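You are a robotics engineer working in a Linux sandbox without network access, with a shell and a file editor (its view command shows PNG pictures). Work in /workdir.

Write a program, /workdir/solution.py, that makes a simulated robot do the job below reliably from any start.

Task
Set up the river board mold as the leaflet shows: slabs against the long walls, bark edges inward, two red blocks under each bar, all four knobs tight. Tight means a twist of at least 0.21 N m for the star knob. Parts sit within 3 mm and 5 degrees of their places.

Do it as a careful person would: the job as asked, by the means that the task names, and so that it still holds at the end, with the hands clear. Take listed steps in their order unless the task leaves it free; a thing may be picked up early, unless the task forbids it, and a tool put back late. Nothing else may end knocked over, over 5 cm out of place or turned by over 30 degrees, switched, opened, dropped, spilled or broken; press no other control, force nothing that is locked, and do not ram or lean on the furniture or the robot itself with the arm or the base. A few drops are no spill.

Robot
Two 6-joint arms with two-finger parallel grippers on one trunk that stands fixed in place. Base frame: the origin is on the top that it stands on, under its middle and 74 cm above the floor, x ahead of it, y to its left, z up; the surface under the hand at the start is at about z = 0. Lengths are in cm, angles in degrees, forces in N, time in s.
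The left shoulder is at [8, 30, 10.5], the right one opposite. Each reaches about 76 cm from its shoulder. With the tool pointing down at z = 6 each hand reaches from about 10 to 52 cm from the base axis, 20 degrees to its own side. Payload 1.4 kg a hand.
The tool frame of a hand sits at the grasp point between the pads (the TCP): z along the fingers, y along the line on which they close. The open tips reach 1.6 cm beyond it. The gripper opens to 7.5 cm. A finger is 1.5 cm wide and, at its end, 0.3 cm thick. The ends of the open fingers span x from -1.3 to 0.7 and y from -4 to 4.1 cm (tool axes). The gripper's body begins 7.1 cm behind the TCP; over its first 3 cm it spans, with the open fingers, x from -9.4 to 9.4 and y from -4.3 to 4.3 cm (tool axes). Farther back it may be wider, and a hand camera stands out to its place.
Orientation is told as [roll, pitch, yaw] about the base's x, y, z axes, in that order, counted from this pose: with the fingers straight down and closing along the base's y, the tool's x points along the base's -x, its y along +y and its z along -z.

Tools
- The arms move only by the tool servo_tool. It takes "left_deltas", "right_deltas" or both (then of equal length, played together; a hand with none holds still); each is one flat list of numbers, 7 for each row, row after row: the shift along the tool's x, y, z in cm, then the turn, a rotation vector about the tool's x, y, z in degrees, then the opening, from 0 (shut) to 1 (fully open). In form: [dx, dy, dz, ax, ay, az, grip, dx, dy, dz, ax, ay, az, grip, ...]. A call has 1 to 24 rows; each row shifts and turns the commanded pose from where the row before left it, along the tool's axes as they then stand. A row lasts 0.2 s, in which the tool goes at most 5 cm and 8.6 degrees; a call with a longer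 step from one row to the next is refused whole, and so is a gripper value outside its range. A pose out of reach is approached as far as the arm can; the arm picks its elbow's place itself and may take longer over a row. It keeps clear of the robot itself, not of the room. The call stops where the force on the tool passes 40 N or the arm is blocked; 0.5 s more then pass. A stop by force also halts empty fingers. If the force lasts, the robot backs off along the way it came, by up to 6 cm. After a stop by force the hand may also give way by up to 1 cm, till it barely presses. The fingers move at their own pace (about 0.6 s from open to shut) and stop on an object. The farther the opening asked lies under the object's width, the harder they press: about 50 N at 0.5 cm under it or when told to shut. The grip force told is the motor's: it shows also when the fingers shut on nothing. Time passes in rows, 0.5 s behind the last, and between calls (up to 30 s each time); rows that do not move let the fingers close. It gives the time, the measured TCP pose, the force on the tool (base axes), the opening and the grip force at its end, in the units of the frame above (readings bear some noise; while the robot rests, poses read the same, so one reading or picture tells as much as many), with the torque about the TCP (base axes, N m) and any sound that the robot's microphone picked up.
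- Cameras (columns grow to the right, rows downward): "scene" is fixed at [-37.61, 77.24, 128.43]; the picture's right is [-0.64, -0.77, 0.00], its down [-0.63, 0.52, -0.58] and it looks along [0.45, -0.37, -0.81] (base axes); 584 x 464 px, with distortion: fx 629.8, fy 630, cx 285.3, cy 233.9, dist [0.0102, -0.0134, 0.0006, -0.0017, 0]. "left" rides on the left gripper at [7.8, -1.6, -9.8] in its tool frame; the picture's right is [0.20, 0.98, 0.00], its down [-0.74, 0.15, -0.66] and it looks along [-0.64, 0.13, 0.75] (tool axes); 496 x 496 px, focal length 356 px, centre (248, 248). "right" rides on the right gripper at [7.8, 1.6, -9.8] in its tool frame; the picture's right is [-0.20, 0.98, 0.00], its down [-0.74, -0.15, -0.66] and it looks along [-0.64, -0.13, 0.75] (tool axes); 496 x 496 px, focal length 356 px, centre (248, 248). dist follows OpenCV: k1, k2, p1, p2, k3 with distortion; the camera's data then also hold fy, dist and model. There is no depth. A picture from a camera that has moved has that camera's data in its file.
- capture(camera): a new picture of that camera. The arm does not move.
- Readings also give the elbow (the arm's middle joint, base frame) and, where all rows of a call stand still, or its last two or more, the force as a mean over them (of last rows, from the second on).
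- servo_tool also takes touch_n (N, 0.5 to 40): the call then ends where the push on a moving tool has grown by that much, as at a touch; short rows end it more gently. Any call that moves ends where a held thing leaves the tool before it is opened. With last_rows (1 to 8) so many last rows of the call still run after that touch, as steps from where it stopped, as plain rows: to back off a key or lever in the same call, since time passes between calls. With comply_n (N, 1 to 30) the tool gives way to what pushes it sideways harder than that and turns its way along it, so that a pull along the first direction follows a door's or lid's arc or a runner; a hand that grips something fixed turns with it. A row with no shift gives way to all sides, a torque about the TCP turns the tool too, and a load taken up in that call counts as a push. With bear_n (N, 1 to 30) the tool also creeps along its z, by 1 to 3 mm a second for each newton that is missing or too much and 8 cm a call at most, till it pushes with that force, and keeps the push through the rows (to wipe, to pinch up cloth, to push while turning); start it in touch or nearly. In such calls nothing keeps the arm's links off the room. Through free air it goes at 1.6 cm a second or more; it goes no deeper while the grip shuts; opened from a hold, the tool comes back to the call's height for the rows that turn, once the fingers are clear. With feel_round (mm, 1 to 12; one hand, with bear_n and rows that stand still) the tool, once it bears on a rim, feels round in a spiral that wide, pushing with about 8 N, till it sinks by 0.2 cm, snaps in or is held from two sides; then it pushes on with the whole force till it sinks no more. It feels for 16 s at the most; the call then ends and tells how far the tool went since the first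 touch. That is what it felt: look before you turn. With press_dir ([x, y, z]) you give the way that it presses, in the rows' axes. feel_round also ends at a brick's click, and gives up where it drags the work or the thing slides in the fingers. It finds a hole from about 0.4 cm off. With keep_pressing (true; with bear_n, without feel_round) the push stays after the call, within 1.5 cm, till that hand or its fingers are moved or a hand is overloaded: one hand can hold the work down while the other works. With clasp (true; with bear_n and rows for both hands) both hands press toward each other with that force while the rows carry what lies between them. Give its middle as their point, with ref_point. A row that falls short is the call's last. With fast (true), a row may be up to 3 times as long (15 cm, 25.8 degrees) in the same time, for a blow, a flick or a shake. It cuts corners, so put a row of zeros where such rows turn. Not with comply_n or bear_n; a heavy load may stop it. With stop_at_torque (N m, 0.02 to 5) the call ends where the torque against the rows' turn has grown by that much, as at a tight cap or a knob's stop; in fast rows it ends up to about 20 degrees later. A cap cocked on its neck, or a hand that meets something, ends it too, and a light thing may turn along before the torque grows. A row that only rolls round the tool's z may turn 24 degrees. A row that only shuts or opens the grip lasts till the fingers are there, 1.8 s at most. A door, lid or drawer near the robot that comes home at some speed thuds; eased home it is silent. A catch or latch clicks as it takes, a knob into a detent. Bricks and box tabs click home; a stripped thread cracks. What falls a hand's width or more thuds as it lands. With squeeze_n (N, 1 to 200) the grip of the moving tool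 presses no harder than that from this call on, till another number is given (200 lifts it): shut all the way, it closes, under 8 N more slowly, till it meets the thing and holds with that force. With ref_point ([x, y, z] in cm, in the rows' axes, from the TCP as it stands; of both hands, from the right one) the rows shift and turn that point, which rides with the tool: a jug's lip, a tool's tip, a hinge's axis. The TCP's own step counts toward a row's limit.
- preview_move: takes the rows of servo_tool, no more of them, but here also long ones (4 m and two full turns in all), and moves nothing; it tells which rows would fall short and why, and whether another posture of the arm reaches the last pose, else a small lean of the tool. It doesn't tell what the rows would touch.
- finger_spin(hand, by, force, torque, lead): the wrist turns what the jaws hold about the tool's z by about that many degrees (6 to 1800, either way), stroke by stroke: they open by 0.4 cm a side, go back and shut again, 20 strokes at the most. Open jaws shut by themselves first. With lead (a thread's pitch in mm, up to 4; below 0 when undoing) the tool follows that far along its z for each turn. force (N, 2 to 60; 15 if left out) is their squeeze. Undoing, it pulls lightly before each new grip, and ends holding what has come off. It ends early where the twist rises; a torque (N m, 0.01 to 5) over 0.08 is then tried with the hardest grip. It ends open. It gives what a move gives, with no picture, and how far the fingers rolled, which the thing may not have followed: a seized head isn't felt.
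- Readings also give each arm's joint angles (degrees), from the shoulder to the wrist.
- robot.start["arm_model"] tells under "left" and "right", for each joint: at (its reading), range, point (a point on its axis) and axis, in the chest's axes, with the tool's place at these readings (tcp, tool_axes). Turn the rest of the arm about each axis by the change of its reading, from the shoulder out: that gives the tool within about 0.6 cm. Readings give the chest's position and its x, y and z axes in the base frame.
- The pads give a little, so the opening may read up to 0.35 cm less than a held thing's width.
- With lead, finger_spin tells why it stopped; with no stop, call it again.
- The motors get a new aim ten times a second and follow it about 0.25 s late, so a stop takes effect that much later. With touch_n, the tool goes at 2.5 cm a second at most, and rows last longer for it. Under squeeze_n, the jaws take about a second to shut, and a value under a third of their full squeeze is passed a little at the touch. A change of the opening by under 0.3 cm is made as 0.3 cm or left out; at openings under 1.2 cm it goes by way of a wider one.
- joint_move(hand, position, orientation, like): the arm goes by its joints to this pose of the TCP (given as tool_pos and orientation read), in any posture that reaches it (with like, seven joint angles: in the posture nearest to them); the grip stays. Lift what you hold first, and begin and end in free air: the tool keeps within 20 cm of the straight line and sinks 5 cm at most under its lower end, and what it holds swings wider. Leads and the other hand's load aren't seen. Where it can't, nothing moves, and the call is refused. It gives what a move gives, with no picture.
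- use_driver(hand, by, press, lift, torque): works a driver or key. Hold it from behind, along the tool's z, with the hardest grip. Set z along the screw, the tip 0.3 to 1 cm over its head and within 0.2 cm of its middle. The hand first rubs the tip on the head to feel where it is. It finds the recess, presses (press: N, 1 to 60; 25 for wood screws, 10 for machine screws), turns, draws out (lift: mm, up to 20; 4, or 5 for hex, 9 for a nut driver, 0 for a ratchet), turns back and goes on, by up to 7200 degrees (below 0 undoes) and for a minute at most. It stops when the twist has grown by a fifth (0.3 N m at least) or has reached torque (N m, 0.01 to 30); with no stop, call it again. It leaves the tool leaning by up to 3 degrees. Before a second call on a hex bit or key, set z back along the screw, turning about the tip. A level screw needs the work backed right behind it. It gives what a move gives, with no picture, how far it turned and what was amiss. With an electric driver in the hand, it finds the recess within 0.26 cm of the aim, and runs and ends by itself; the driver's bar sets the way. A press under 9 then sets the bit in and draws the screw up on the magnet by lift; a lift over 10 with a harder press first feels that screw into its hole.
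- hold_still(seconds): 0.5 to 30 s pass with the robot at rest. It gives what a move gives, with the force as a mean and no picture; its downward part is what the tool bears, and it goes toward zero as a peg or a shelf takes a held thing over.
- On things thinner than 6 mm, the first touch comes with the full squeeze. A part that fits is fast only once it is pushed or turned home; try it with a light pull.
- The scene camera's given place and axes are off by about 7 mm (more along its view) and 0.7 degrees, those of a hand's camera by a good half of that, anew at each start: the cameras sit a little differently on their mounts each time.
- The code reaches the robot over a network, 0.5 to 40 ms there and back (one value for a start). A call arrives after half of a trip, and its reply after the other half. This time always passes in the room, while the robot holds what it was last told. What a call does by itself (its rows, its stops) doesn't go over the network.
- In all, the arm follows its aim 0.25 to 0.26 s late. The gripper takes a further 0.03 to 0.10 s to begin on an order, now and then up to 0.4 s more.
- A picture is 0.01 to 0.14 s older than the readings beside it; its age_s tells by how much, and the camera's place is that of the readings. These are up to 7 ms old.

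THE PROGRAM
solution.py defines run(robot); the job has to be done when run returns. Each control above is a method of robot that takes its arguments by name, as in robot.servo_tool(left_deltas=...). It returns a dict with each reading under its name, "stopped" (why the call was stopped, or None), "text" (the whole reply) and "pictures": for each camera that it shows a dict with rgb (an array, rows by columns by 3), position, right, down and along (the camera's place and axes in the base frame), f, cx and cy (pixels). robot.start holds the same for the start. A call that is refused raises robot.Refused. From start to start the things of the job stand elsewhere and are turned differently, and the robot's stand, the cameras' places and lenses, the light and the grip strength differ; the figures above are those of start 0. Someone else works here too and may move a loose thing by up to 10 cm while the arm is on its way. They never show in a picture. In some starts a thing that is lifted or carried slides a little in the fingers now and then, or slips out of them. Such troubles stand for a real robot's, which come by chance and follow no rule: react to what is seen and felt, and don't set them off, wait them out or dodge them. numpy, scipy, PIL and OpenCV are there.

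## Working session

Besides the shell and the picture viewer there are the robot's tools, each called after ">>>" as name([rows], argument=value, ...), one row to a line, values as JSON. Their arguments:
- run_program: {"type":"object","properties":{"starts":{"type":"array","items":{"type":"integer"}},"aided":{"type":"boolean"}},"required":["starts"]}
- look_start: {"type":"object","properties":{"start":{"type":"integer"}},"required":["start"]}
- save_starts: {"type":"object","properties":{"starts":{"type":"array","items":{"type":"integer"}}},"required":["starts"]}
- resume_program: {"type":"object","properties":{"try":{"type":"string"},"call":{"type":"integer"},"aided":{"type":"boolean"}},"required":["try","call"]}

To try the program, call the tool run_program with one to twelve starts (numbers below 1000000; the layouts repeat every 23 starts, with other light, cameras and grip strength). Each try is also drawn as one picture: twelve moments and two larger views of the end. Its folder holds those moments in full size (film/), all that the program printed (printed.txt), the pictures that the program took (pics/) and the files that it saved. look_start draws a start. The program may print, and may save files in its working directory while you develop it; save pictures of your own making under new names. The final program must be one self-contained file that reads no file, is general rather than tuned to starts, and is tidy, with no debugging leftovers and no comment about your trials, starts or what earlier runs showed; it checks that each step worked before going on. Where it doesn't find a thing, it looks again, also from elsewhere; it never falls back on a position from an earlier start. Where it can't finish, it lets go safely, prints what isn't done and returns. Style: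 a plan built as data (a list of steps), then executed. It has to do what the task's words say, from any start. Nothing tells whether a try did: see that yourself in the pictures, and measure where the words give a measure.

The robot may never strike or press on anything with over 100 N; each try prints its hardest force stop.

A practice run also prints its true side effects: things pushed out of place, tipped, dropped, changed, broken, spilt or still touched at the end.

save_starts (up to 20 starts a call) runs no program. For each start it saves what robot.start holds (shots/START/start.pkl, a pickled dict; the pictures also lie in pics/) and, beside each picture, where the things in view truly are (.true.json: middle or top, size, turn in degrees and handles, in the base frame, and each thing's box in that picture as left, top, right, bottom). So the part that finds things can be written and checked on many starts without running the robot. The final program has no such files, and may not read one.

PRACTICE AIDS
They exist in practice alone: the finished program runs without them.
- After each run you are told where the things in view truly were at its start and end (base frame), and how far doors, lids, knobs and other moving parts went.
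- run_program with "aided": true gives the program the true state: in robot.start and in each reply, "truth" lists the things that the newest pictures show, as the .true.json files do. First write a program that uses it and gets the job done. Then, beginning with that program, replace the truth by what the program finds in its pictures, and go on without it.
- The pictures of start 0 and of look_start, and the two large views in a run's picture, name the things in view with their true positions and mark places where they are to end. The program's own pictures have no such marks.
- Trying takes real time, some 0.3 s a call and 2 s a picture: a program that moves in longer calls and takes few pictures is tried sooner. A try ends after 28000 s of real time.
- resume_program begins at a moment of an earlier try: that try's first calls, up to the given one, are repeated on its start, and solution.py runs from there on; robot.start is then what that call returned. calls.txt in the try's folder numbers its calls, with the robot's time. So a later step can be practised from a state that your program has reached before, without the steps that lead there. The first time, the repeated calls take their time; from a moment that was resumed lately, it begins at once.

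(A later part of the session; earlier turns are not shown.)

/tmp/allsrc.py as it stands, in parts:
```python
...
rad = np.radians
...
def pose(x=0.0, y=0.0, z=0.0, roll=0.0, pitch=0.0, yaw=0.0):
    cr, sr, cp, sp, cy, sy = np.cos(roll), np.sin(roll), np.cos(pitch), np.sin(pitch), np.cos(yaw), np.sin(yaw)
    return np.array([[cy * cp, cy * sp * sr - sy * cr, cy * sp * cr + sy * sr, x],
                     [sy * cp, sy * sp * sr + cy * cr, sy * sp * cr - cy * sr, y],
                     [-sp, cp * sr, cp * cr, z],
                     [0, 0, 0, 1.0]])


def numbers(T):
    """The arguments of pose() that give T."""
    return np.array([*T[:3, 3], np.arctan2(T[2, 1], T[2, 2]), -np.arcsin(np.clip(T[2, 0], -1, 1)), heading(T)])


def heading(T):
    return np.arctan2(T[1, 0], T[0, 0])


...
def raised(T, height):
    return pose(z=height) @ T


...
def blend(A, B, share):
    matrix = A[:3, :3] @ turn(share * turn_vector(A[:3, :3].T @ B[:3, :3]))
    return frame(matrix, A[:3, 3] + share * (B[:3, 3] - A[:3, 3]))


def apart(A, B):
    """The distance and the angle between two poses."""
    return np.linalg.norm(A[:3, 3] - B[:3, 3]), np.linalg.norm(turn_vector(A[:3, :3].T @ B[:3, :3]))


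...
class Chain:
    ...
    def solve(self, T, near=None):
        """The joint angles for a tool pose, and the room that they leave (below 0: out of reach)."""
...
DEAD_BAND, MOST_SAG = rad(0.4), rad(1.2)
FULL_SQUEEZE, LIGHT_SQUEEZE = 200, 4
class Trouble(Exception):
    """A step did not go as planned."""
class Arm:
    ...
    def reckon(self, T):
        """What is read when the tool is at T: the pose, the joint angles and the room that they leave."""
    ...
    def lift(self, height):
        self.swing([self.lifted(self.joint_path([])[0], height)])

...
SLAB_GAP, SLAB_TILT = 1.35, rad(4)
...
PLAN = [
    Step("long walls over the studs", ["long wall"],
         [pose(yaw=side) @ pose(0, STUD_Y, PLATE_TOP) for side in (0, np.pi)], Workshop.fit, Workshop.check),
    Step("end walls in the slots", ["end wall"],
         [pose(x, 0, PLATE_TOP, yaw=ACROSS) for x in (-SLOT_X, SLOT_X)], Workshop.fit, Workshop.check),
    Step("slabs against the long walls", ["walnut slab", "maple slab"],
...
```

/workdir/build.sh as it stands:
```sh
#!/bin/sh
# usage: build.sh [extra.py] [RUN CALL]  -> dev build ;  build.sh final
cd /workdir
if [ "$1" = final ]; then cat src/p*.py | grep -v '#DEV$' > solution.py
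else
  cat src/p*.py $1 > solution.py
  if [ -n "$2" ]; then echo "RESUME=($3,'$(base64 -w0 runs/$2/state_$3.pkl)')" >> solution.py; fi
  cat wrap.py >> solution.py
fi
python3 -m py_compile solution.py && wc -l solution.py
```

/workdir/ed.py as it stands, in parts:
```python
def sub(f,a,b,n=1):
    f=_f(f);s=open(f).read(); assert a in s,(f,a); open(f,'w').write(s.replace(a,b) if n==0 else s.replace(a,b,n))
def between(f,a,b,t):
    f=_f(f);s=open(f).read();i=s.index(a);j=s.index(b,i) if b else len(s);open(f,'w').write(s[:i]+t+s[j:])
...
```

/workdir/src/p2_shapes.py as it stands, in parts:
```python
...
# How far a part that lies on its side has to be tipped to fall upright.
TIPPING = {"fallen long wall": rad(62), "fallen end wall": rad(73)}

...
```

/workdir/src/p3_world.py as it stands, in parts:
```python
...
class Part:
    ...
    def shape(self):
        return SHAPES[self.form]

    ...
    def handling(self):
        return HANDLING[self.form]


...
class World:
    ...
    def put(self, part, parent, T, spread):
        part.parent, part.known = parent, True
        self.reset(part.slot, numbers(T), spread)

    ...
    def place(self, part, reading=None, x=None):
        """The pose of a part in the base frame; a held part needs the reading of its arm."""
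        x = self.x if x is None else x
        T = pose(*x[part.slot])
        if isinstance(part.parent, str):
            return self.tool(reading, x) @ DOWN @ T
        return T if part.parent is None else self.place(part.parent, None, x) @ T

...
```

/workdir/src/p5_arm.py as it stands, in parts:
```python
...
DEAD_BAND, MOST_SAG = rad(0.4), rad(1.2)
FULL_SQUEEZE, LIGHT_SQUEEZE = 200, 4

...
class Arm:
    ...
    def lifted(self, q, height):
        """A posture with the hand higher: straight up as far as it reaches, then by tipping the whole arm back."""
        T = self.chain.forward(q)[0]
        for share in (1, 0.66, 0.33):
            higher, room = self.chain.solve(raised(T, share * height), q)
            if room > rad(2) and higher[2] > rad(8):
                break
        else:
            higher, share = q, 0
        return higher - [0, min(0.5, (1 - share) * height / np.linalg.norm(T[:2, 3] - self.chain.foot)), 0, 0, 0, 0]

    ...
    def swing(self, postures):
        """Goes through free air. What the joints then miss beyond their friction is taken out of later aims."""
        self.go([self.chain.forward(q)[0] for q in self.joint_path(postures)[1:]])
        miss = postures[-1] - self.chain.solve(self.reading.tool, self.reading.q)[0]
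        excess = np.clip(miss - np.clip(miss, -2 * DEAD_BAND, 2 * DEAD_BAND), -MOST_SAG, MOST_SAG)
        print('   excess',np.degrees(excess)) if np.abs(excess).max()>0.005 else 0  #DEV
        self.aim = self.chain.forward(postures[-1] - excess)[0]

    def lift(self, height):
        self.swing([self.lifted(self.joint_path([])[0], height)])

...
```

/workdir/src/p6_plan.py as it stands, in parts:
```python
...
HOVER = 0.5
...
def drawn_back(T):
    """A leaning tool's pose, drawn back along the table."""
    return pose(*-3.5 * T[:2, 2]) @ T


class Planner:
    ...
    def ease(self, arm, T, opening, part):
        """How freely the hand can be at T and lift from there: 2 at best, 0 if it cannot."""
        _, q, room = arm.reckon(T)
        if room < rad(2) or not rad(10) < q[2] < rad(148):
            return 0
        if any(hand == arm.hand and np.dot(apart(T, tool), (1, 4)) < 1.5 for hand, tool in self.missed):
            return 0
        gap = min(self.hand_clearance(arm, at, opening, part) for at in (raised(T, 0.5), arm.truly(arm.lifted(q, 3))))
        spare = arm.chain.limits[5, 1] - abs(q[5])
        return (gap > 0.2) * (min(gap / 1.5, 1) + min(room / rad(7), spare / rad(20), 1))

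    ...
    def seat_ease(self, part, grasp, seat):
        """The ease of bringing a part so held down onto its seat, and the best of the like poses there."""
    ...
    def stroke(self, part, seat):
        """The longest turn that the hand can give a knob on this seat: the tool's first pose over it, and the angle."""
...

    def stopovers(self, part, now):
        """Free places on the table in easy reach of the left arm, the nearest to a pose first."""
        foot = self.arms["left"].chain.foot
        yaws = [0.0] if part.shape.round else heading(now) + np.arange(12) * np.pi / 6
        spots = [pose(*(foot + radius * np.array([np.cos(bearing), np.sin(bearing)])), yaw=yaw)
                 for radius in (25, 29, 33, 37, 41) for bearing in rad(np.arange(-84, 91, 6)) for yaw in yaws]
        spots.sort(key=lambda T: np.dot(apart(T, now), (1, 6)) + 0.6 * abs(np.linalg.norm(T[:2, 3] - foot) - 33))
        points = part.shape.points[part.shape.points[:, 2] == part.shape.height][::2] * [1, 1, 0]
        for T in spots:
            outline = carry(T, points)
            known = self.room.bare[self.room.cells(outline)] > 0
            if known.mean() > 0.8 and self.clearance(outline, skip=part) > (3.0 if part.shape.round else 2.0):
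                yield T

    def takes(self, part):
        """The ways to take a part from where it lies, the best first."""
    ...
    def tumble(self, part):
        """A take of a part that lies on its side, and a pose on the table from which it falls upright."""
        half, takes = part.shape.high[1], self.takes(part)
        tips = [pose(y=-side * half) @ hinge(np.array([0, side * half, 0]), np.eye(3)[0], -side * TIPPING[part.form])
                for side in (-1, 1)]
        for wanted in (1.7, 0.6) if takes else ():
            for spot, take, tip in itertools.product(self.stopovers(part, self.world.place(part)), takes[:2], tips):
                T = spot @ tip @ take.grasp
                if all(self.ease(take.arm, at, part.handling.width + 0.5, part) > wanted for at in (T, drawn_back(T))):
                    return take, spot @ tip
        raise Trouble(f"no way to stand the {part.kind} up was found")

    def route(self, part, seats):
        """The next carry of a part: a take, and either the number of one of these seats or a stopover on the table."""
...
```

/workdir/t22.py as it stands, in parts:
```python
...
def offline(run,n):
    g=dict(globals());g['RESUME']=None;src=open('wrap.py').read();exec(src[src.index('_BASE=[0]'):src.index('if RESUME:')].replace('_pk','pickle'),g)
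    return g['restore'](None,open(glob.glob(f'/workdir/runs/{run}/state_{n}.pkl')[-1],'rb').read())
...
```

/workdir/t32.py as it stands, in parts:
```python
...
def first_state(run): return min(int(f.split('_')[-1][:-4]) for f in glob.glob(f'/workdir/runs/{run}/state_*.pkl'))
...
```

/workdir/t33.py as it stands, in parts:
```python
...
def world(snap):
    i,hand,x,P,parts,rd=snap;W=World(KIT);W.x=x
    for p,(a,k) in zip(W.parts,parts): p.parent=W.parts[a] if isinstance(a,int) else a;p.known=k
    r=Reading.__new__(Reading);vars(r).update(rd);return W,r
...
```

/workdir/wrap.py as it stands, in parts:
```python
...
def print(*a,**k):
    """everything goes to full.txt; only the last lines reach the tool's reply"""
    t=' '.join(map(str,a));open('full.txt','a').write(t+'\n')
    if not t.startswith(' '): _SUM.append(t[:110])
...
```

```bash
cd /workdir; cat t32.py; cat t22.py; cat ed.py; cat x8.py; ls runs | tail -50 | tr '\n' ' '
```

```text
"""offline routing of all parts after the survey"""
from t22 import *
def first_state(run): return min(int(f.split('_')[-1][:-4]) for f in glob.glob(f'/workdir/runs/{run}/state_*.pkl'))
def sim(run):
    S=offline(run,first_state(run));W=S.world;P=S.planner;out=[];t=time.time()
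    for step in PLAN:
        parts=[p for p in W.parts if p.kind in step.kinds];todo=list(parts);free=list(range(len(step.seats)));fails=0
        while todo and fails<len(todo):
            todo.sort(key=S.remoteness);part=todo[fails]
            if not part.known: out.append('?'+part.kind);todo.remove(part);continue
            try:
                s=''
                for _ in range(4):
                    take,i,stop=P.route(part,[step.seats[k] for k in free]);s+=take.arm.hand[0]
                    if i is None: W.put(part,None,stop,0)
                    else:
                        seat=step.seats[free.pop(i)]
                        if 'slab' in part.kind: seat=seat@pose(y=SLAB_GAP)
                        if part.kind=='knob': s+='%d'%round(np.degrees(P.stroke(part,seat)[1])/60)
                        W.put(part,W.base,seat,0);break
                else: raise Trouble('loop')
                out.append(s);todo.remove(part);fails=0
            except Trouble as e: out.append('!%s%s'%(part.kind,numbers(W.place(part))[[0,1,5]]));fails+=1
        out.append('|')
    print(run,' '.join(out),'%.0fs'%(time.time()-t),flush=True)
if __name__=='__main__':
    for r in sys.argv[1:]: sim(r)
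from dev import *
import zlib
def offline(run,n):
    g=dict(globals());g['RESUME']=None;src=open('wrap.py').read();exec(src[src.index('_BASE=[0]'):src.index('if RESUME:')].replace('_pk','pickle'),g)
    return g['restore'](None,open(glob.glob(f'/workdir/runs/{run}/state_{n}.pkl')[-1],'rb').read())
if __name__=='__main__':
    S=offline('015_start3',237);W=S.world;P=S.planner;part=W.parts[4];print(part.kind,numbers(W.place(part)),numbers(W.place(W.base)))
    print(len(P.takes(part)))
    for seat in PLAN[2].seats:
        for g in grasps(part,0):
            T=W.place(W.base)@seat@g;_,q,room=S.left.reckon(T)
            print(P.seat_ease(part,g,seat)[0],np.degrees(q),P.hand_clearance(S.left,T,3.67+.6,part))
def sub(f,a,b,n=1):
    f=_f(f);s=open(f).read(); assert a in s,(f,a); open(f,'w').write(s.replace(a,b) if n==0 else s.replace(a,b,n))
def between(f,a,b,t):
    f=_f(f);s=open(f).read();i=s.index(a);j=s.index(b,i) if b else len(s);open(f,'w').write(s[:i]+t+s[j:])
import glob
def _f(f): return glob.glob('/workdir/src/p%s*.py'%f)[0] if isinstance(f,int) else f
# deliberately tip one long wall and one end wall, then seat all walls
del PLAN[2:]
def _tip(shop,part,angle):
    TIPPING[part.kind]=rad(angle);shop.stand_up(part);print('TIPPED',part.kind);checkpoint(shop)
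_survey=Workshop.survey
def _s(shop):
    _survey(shop)
    for kind,angle in(('long wall',55),('end wall',40)):
        part=min((p for p in shop.world.parts if p.kind==kind),key=shop.remoteness)
        try: _tip(shop,part,angle);shop.seek(part);print('seen as',part.form)
        except Trouble as t: print('tip failed',t);shop.recover()
Workshop.survey=_s
_su=Workshop.stand_up
def _su2(shop,part): print('stand up',part.form);_su(shop,part)
Workshop.stand_up=_su2
018_start0 019_start0 020_start0 021_start0 022_start0 023_start10 023_start11 023_start12 023_start13 023_start14 023_start15 023_start16 023_start17 023_start6 023_start7 023_start8 023_start9 024_start0 024_start15 024_start4 025_start0 025_start15 026_start1 026_start18 026_start19 026_start2 026_start20 026_start5 027_start0 027_start21 027_start22 027_start3 027_start4 027_start5 028_start23 028_start41 028_start43 028_start45 029_start24 029_start25 029_start26 029_start27 029_start28 029_start29 029_start30 029_start31 029_start32 029_start33 029_start34 029_start45 
```

```bash
cd /workdir; cat > e8.py <<'EOF'
from ed import *
between(5,'        miss = postures[-1] - self.chain.solve','    def lift(self','''        miss = np.abs(postures[-1] - self.chain.solve(self.reading.tool, self.reading.q)[0]).max()
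        print('   excess %.1f'%np.degrees(miss)) if miss>MOST_SAG else 0  #DEV
        self.aim = blend(self.reading.tool, self.aim, MOST_SAG / max(miss, MOST_SAG))

''')
sub(5,'if room > rad(2) and higher[2] > rad(8):','if room > rad(2) and higher[2] > min(BENT, q[2] - rad(3)):')
sub(5,'FULL_SQUEEZE, LIGHT','''# An elbow that is straighter than this leads the hand less exactly.
BENT = rad(28)
FULL_SQUEEZE, LIGHT''')
sub(6,'min(room / rad(7), spare / rad(20), 1))','min(room / rad(7), spare / rad(20), 1)) * min(q[2] / BENT, 1)')
EOF
python3 e8.py; ./build.sh
cat > t42.py <<'EOF'
"""elbow angles of takes and seats over the layouts"""
from t32 import *
def sim2(run):
    S=offline(run,first_state(run));W=S.world;P=S.planner;out=[]
    for step in PLAN:
        parts=[p for p in W.parts if p.kind in step.kinds];todo=list(parts);free=list(range(len(step.seats)));fails=0
        while todo and fails<len(todo):
            todo.sort(key=S.remoteness);part=todo[fails]
            if not part.known: out.append('?'+part.kind);todo.remove(part);continue
            try:
                for _ in range(4):
                    take,i,stop=P.route(part,[step.seats[k] for k in free])
                    e=np.degrees(take.arm.reckon(W.place(part)@take.approach)[1][2])
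                    if e<38: out.append('take %s %s q3=%.0f pitch %.0f'%(part.kind,W.place(part)[:2,3].round(),e,np.degrees(np.arccos(-take.grasp[2,2]))))
                    if i is None: W.put(part,None,stop,0)
                    else:
                        seat=step.seats[free.pop(i)];goal=P.seat_ease(part,take.grasp,seat)[1]
                        e=np.degrees(S.left.reckon(W.place(W.base)@raised(goal,part.handling.ledges[0]+HOVER)@take.grasp)[1][2])
                        if e<38: out.append('seat %s q3=%.0f'%(part.kind,e))
                        if 'slab' in part.kind: seat=seat@pose(y=SLAB_GAP)
                        if part.kind=='knob': P.stroke(part,seat)
                        W.put(part,W.base,seat,0);break
                else: raise Trouble('loop')
                todo.remove(part);fails=0
            except Trouble as e: out.append('!%s%s'%(part.kind,numbers(W.place(part))[[0,1,5]]));fails+=1
    print(run,'; '.join(out),flush=True)
for r in sys.argv[1:]: sim2(r)
EOF
(python3 t42.py 029_start24 029_start25 029_start26 029_start27 029_start28 029_start29 029_start30 029_start31 > /tmp/a.txt 2>&1 &) ; python3 t42.py 029_start32 029_start33 029_start34 029_start45 028_start23 028_start41 028_start43 027_start21 > /tmp/b.txt 2>&1; sleep 15; cat /tmp/a.txt /tmp/b.txt
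```

```text
1765 solution.py
029_start24 ?long wall; take end wall [33. 73.] q3=36 pitch 12; take block [50.  4.] q3=30 pitch 12
029_start25 ?long wall
029_start26 ?long wall
029_start27 ?long wall; take end wall [44. 75.] q3=38 pitch 30; take block [ 41. -12.] q3=34 pitch 22; take knob [30. 79.] q3=30 pitch 22; take knob [24. 83.] q3=25 pitch 22
029_start28 ?long wall; take end wall [43. 78.] q3=26 pitch 30; take block [ 34. -16.] q3=33 pitch 22; take knob [30. 76.] q3=24 pitch 12
029_start29 ?long wall
029_start30 ?long wall; take block [ 37. -10.] q3=34 pitch 12; take block [ 38. -16.] q3=25 pitch 22
029_start31 ?long wall; take block [ 23. -14.] q3=38 pitch 0; take block [ 29. -15.] q3=31 pitch 0
029_start32 ?long wall; take block [46. -1.] q3=37 pitch 0; take block [ 35. -12.] q3=31 pitch 12; take knob [54. -8.] q3=32 pitch 30
029_start33 ?long wall; take block [ 36. -12.] q3=36 pitch 0; take knob [14. 78.] q3=36 pitch 0
029_start34 take end wall [37. 77.] q3=33 pitch 0; ?end wall
029_start45 ?long wall; take end wall [39. 78.] q3=37 pitch 30; take block [ 31. -20.] q3=24 pitch 22; take bar [33. -9.] q3=35 pitch 0
028_start23 take end wall [41. 72.] q3=28 pitch 22; take block [ 38. -15.] q3=27 pitch 15; take block [49. -6.] q3=21 pitch 22
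028_start41 take block [54. -1.] q3=36 pitch 30
028_start43 take end wall [46. 74.] q3=33 pitch 12; take block [ 45. -10.] q3=20 pitch 22
027_start21 take end wall [36. 67.] q3=35 pitch 0; take block [ 33. -12.] q3=35 pitch 0; take block [54. -2.] q3=33 pitch 22
```

```bash
cd /workdir; cat t41.py; for s in 24 25 26 27 28 29 30 31 32 33 34 45; do echo -n "$s: "; grep -v '^ ' runs/029_start$s/full.txt | head -5 | cut -c1-70 | tr '\n' '|'; echo; done
```

```text
from t32 import *
for run in sys.argv[1:]:
    S=offline(run,first_state(run));P=S.planner
    for p in S.world.parts:
        if len(p.forms)>1 and p.known:
            p.form=p.forms[1];t=time.time()
            try:
                take,goal=P.tumble(p);T=goal@take.grasp;print(run,p.form,take.arm.hand,numbers(S.world.place(p))[:2],numbers(goal)[:2],np.degrees(take.arm.reckon(T)[1]).round(),'%.0fs'%(time.time()-t))
            except Trouble as e: print(run,e,'%.0fs'%(time.time()-t))
            p.form=p.kind
24: survey 17 [-0.6  -0.06 -0.03  0.08 -1.15 -0.36]|stand up long wall|TIPPED long wall|seen as fallen long wall|stand up end wall|
25: survey 17 [-0.65  0.42  0.57  1.54 -0.14 -1.33]|stand up long wall|TIPPED long wall|seen as fallen long wall|stand up end wall|
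26: survey 17 [-0.65 -0.17  0.28  1.56 -1.44 -0.78]|stand up long wall|TIPPED long wall|seen as fallen long wall|stand up end wall|
27: survey 17 [ 0.2  -0.68  0.82  3.58  2.51  0.52]|stand up long wall|TIPPED long wall|seen as fallen long wall|stand up end wall|
28: survey 17 [ 0.27 -0.56  0.07  0.98  2.22  2.36]|stand up long wall|TIPPED long wall|seen as fallen long wall|stand up end wall|
29: survey 17 [-0.36 -0.32  0.42  1.04  1.68 -0.94]|stand up long wall|TIPPED long wall|seen as fallen long wall|stand up end wall|
30: survey 17 [ 1.   -0.14 -0.29 -1.77  2.22  2.37]|stand up long wall|TIPPED long wall|seen as fallen long wall|stand up end wall|
31: survey 17 [ 0.08 -0.17  0.34  1.7   0.92 -0.18]|stand up long wall|TIPPED long wall|seen as fallen long wall|stand up end wall|
32: survey 17 [-0.17 -0.17  0.06  0.09 -1.98 -1.03]|stand up long wall|TIPPED long wall|seen as fallen long wall|stand up end wall|
33: survey 17 [ 0.43 -0.44  0.24  2.03  0.39  0.56]|stand up long wall|TIPPED long wall|seen as fallen long wall|stand up end wall|
34: survey 17 [-0.62 -0.09  0.52  2.76  1.76  0.44]|stand up long wall|tip failed no way to stand the long wall up was found|stand up end wall|TIPPED end wall|
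45: survey 17 [ 0.05 -0.38 -0.14 -0.42  0.62  0.91]|stand up long wall|TIPPED long wall|seen as fallen long wall|stand up end wall|
```

```bash
cd /workdir; cat > e8.py <<'EOF'
from ed import *
sub(6,' * min(q[2] / BENT, 1)',' * min((q[2] - rad(10)) / BENT, 1)')
between(6,'    def stopovers(self','        points = part.shape.points[part','''    def stopovers(self, part, now, hand="left", farthest=41):
        """Free places on the table in reach of an arm, the nearest to a pose first."""
        foot = self.arms[hand].chain.foot
        yaws = [0.0] if part.shape.round else heading(now) + np.arange(12) * np.pi / 6
        spots = [pose(*(foot + radius * np.array([np.cos(bearing), np.sin(bearing)])), yaw=yaw)
                 for radius in range(25, farthest + 1, 4) for bearing in rad(np.arange(-84, 91, 6)) for yaw in yaws]
        spots.sort(key=lambda T: np.dot(apart(T, now), (1, 6)) + 0.6 * abs(np.linalg.norm(T[:2, 3] - foot) - 33))
''')
between(6,'        for wanted in (1.7, 0.6) if takes','        raise Trouble(f"no way to stand','''        for wanted, arm in itertools.product((1.7, 0.6), self.arms.values()):
            own = [take for take in takes if take.arm is arm][:2]
            spots = self.stopovers(part, self.world.place(part), arm.hand, 61) if own else ()
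            for spot, take, tip in itertools.product(spots, own, tips):
                T = spot @ tip @ take.grasp
                if all(self.ease(arm, at, part.handling.width + 0.5, part) > wanted for at in (T, drawn_back(T))):
                    return take, spot @ tip
''')
EOF
python3 e8.py; ./build.sh
cat > t41.py <<'EOF'
from t32 import *
for run in sys.argv[1:]:
    S=offline(run,first_state(run));P=S.planner
    for p in S.world.parts:
        if p.kind=='long wall' and p.known:
            p.forms=[p.kind,'fallen '+p.kind];p.form=p.forms[1];t=time.time()
            try:
                take,goal=P.tumble(p);T=goal@take.grasp;print(run,take.arm.hand,numbers(S.world.place(p))[:2].round(),numbers(goal)[:2].round(),np.degrees(take.arm.reckon(T)[1]).round(),'%.0fs'%(time.time()-t),flush=True)
            except Trouble as e: print(run,'NO',numbers(S.world.place(p))[:2].round(),len(P.takes(p)),len(list(P.stopovers(p,S.world.place(p),'left',61))),'%.0fs'%(time.time()-t),flush=True)
            p.form=p.kind
EOF
(python3 t41.py 029_start24 029_start25 029_start26 029_start27 029_start28 029_start29 029_start30 029_start31 > /tmp/a.txt 2>&1 &) ; python3 t41.py 029_start32 029_start33 029_start34 029_start45 028_start23 028_start41 028_start43 027_start21 > /tmp/b.txt 2>&1; sleep 15; cat /tmp/a.txt /tmp/b.txt
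```

```text
1767 solution.py
029_start24 left [38. 56.] [12. 59.] [-42.  11. 141.  14. 153. -16.] 2s
029_start25 left [38. 58.] [ 8. 59.] [-51.  25. 119.  47. 152.  17.] 2s
029_start26 left [30. 56.] [13. 91.] [-96.  46.  90. -15.  61.  71.] 3s
029_start27 left [34. 57.] [19. 69.] [-95.  51.  72.  66.  27. -16.] 2s
029_start28 left [33. 57.] [17. 62.] [-104.   15.  135.    7.   28.   22.] 2s
029_start29 left [35. 57.] [ 7. 71.] [-113.   53.   67.   73.   28.  -23.] 3s
029_start30 left [34. 57.] [11. 59.] [-44.  21. 125.  42. 151.  11.] 2s
029_start31 left [31. 53.] [ 6. 80.] [-89.  20. 138. -43.  78. -90.] 2s
029_start32 left [40. 44.] [39. 55.] [-11.  28. 117.   7. 150. -31.] 2s
029_start33 left [31. 57.] [33. 49.] [-63.  42.  91.  71.  31. -36.] 2s
029_start34 left [23. 57.] [11. 71.] [-109.   32.  105.   22.   29.   18.] 2s
029_start34 left [19. 51.] [ 6. 72.] [-115.   20.  131.  -18.   39.   50.] 2s
029_start45 left [26. 57.] [31. 53.] [-11.  16. 134.   9. 149. -24.] 2s
028_start23 left [40. 49.] [19. 69.] [-95.  49.  76.  66.  32. -22.] 2s
028_start23 left [39. 56.] [19. 69.] [-95.  47.  80.  61.  31. -19.] 2s
028_start41 left [32. 45.] [17. 83.] [-65.  31. 120. -28. 111. -81.] 2s
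028_start41 left [33. 52.] [17. 83.] [-65.  32. 119. -27. 113. -79.] 2s
028_start43 left [36. 52.] [16. 58.] [-103.   34.  106.   66.   30.  -26.] 2s
028_start43 left [35. 57.] [18. 56.] [-99.  27. 117.  51.  28. -13.] 2s
027_start21 left [33. 43.] [12. 87.] [-80.  32. 118. -34.  86. -84.] 3s
027_start21 left [29. 50.] [12. 87.] [-99.  41.  98. -14.  51.  67.] 2s
```

```bash
cd /workdir; cat > e8.py <<'EOF'
from ed import *
sub(2,', "fallen end wall": rad(73)}','}')
sub(6,'        half, takes = part.shape.high[1], self.takes(part)\n','''        if part.form not in TIPPING:
            raise Trouble(f"the {part.kind} lies on its side")
        half, takes = part.shape.high[1], self.takes(part)
''')
EOF
python3 e8.py; ./build.sh
```

```text
1769 solution.py
```

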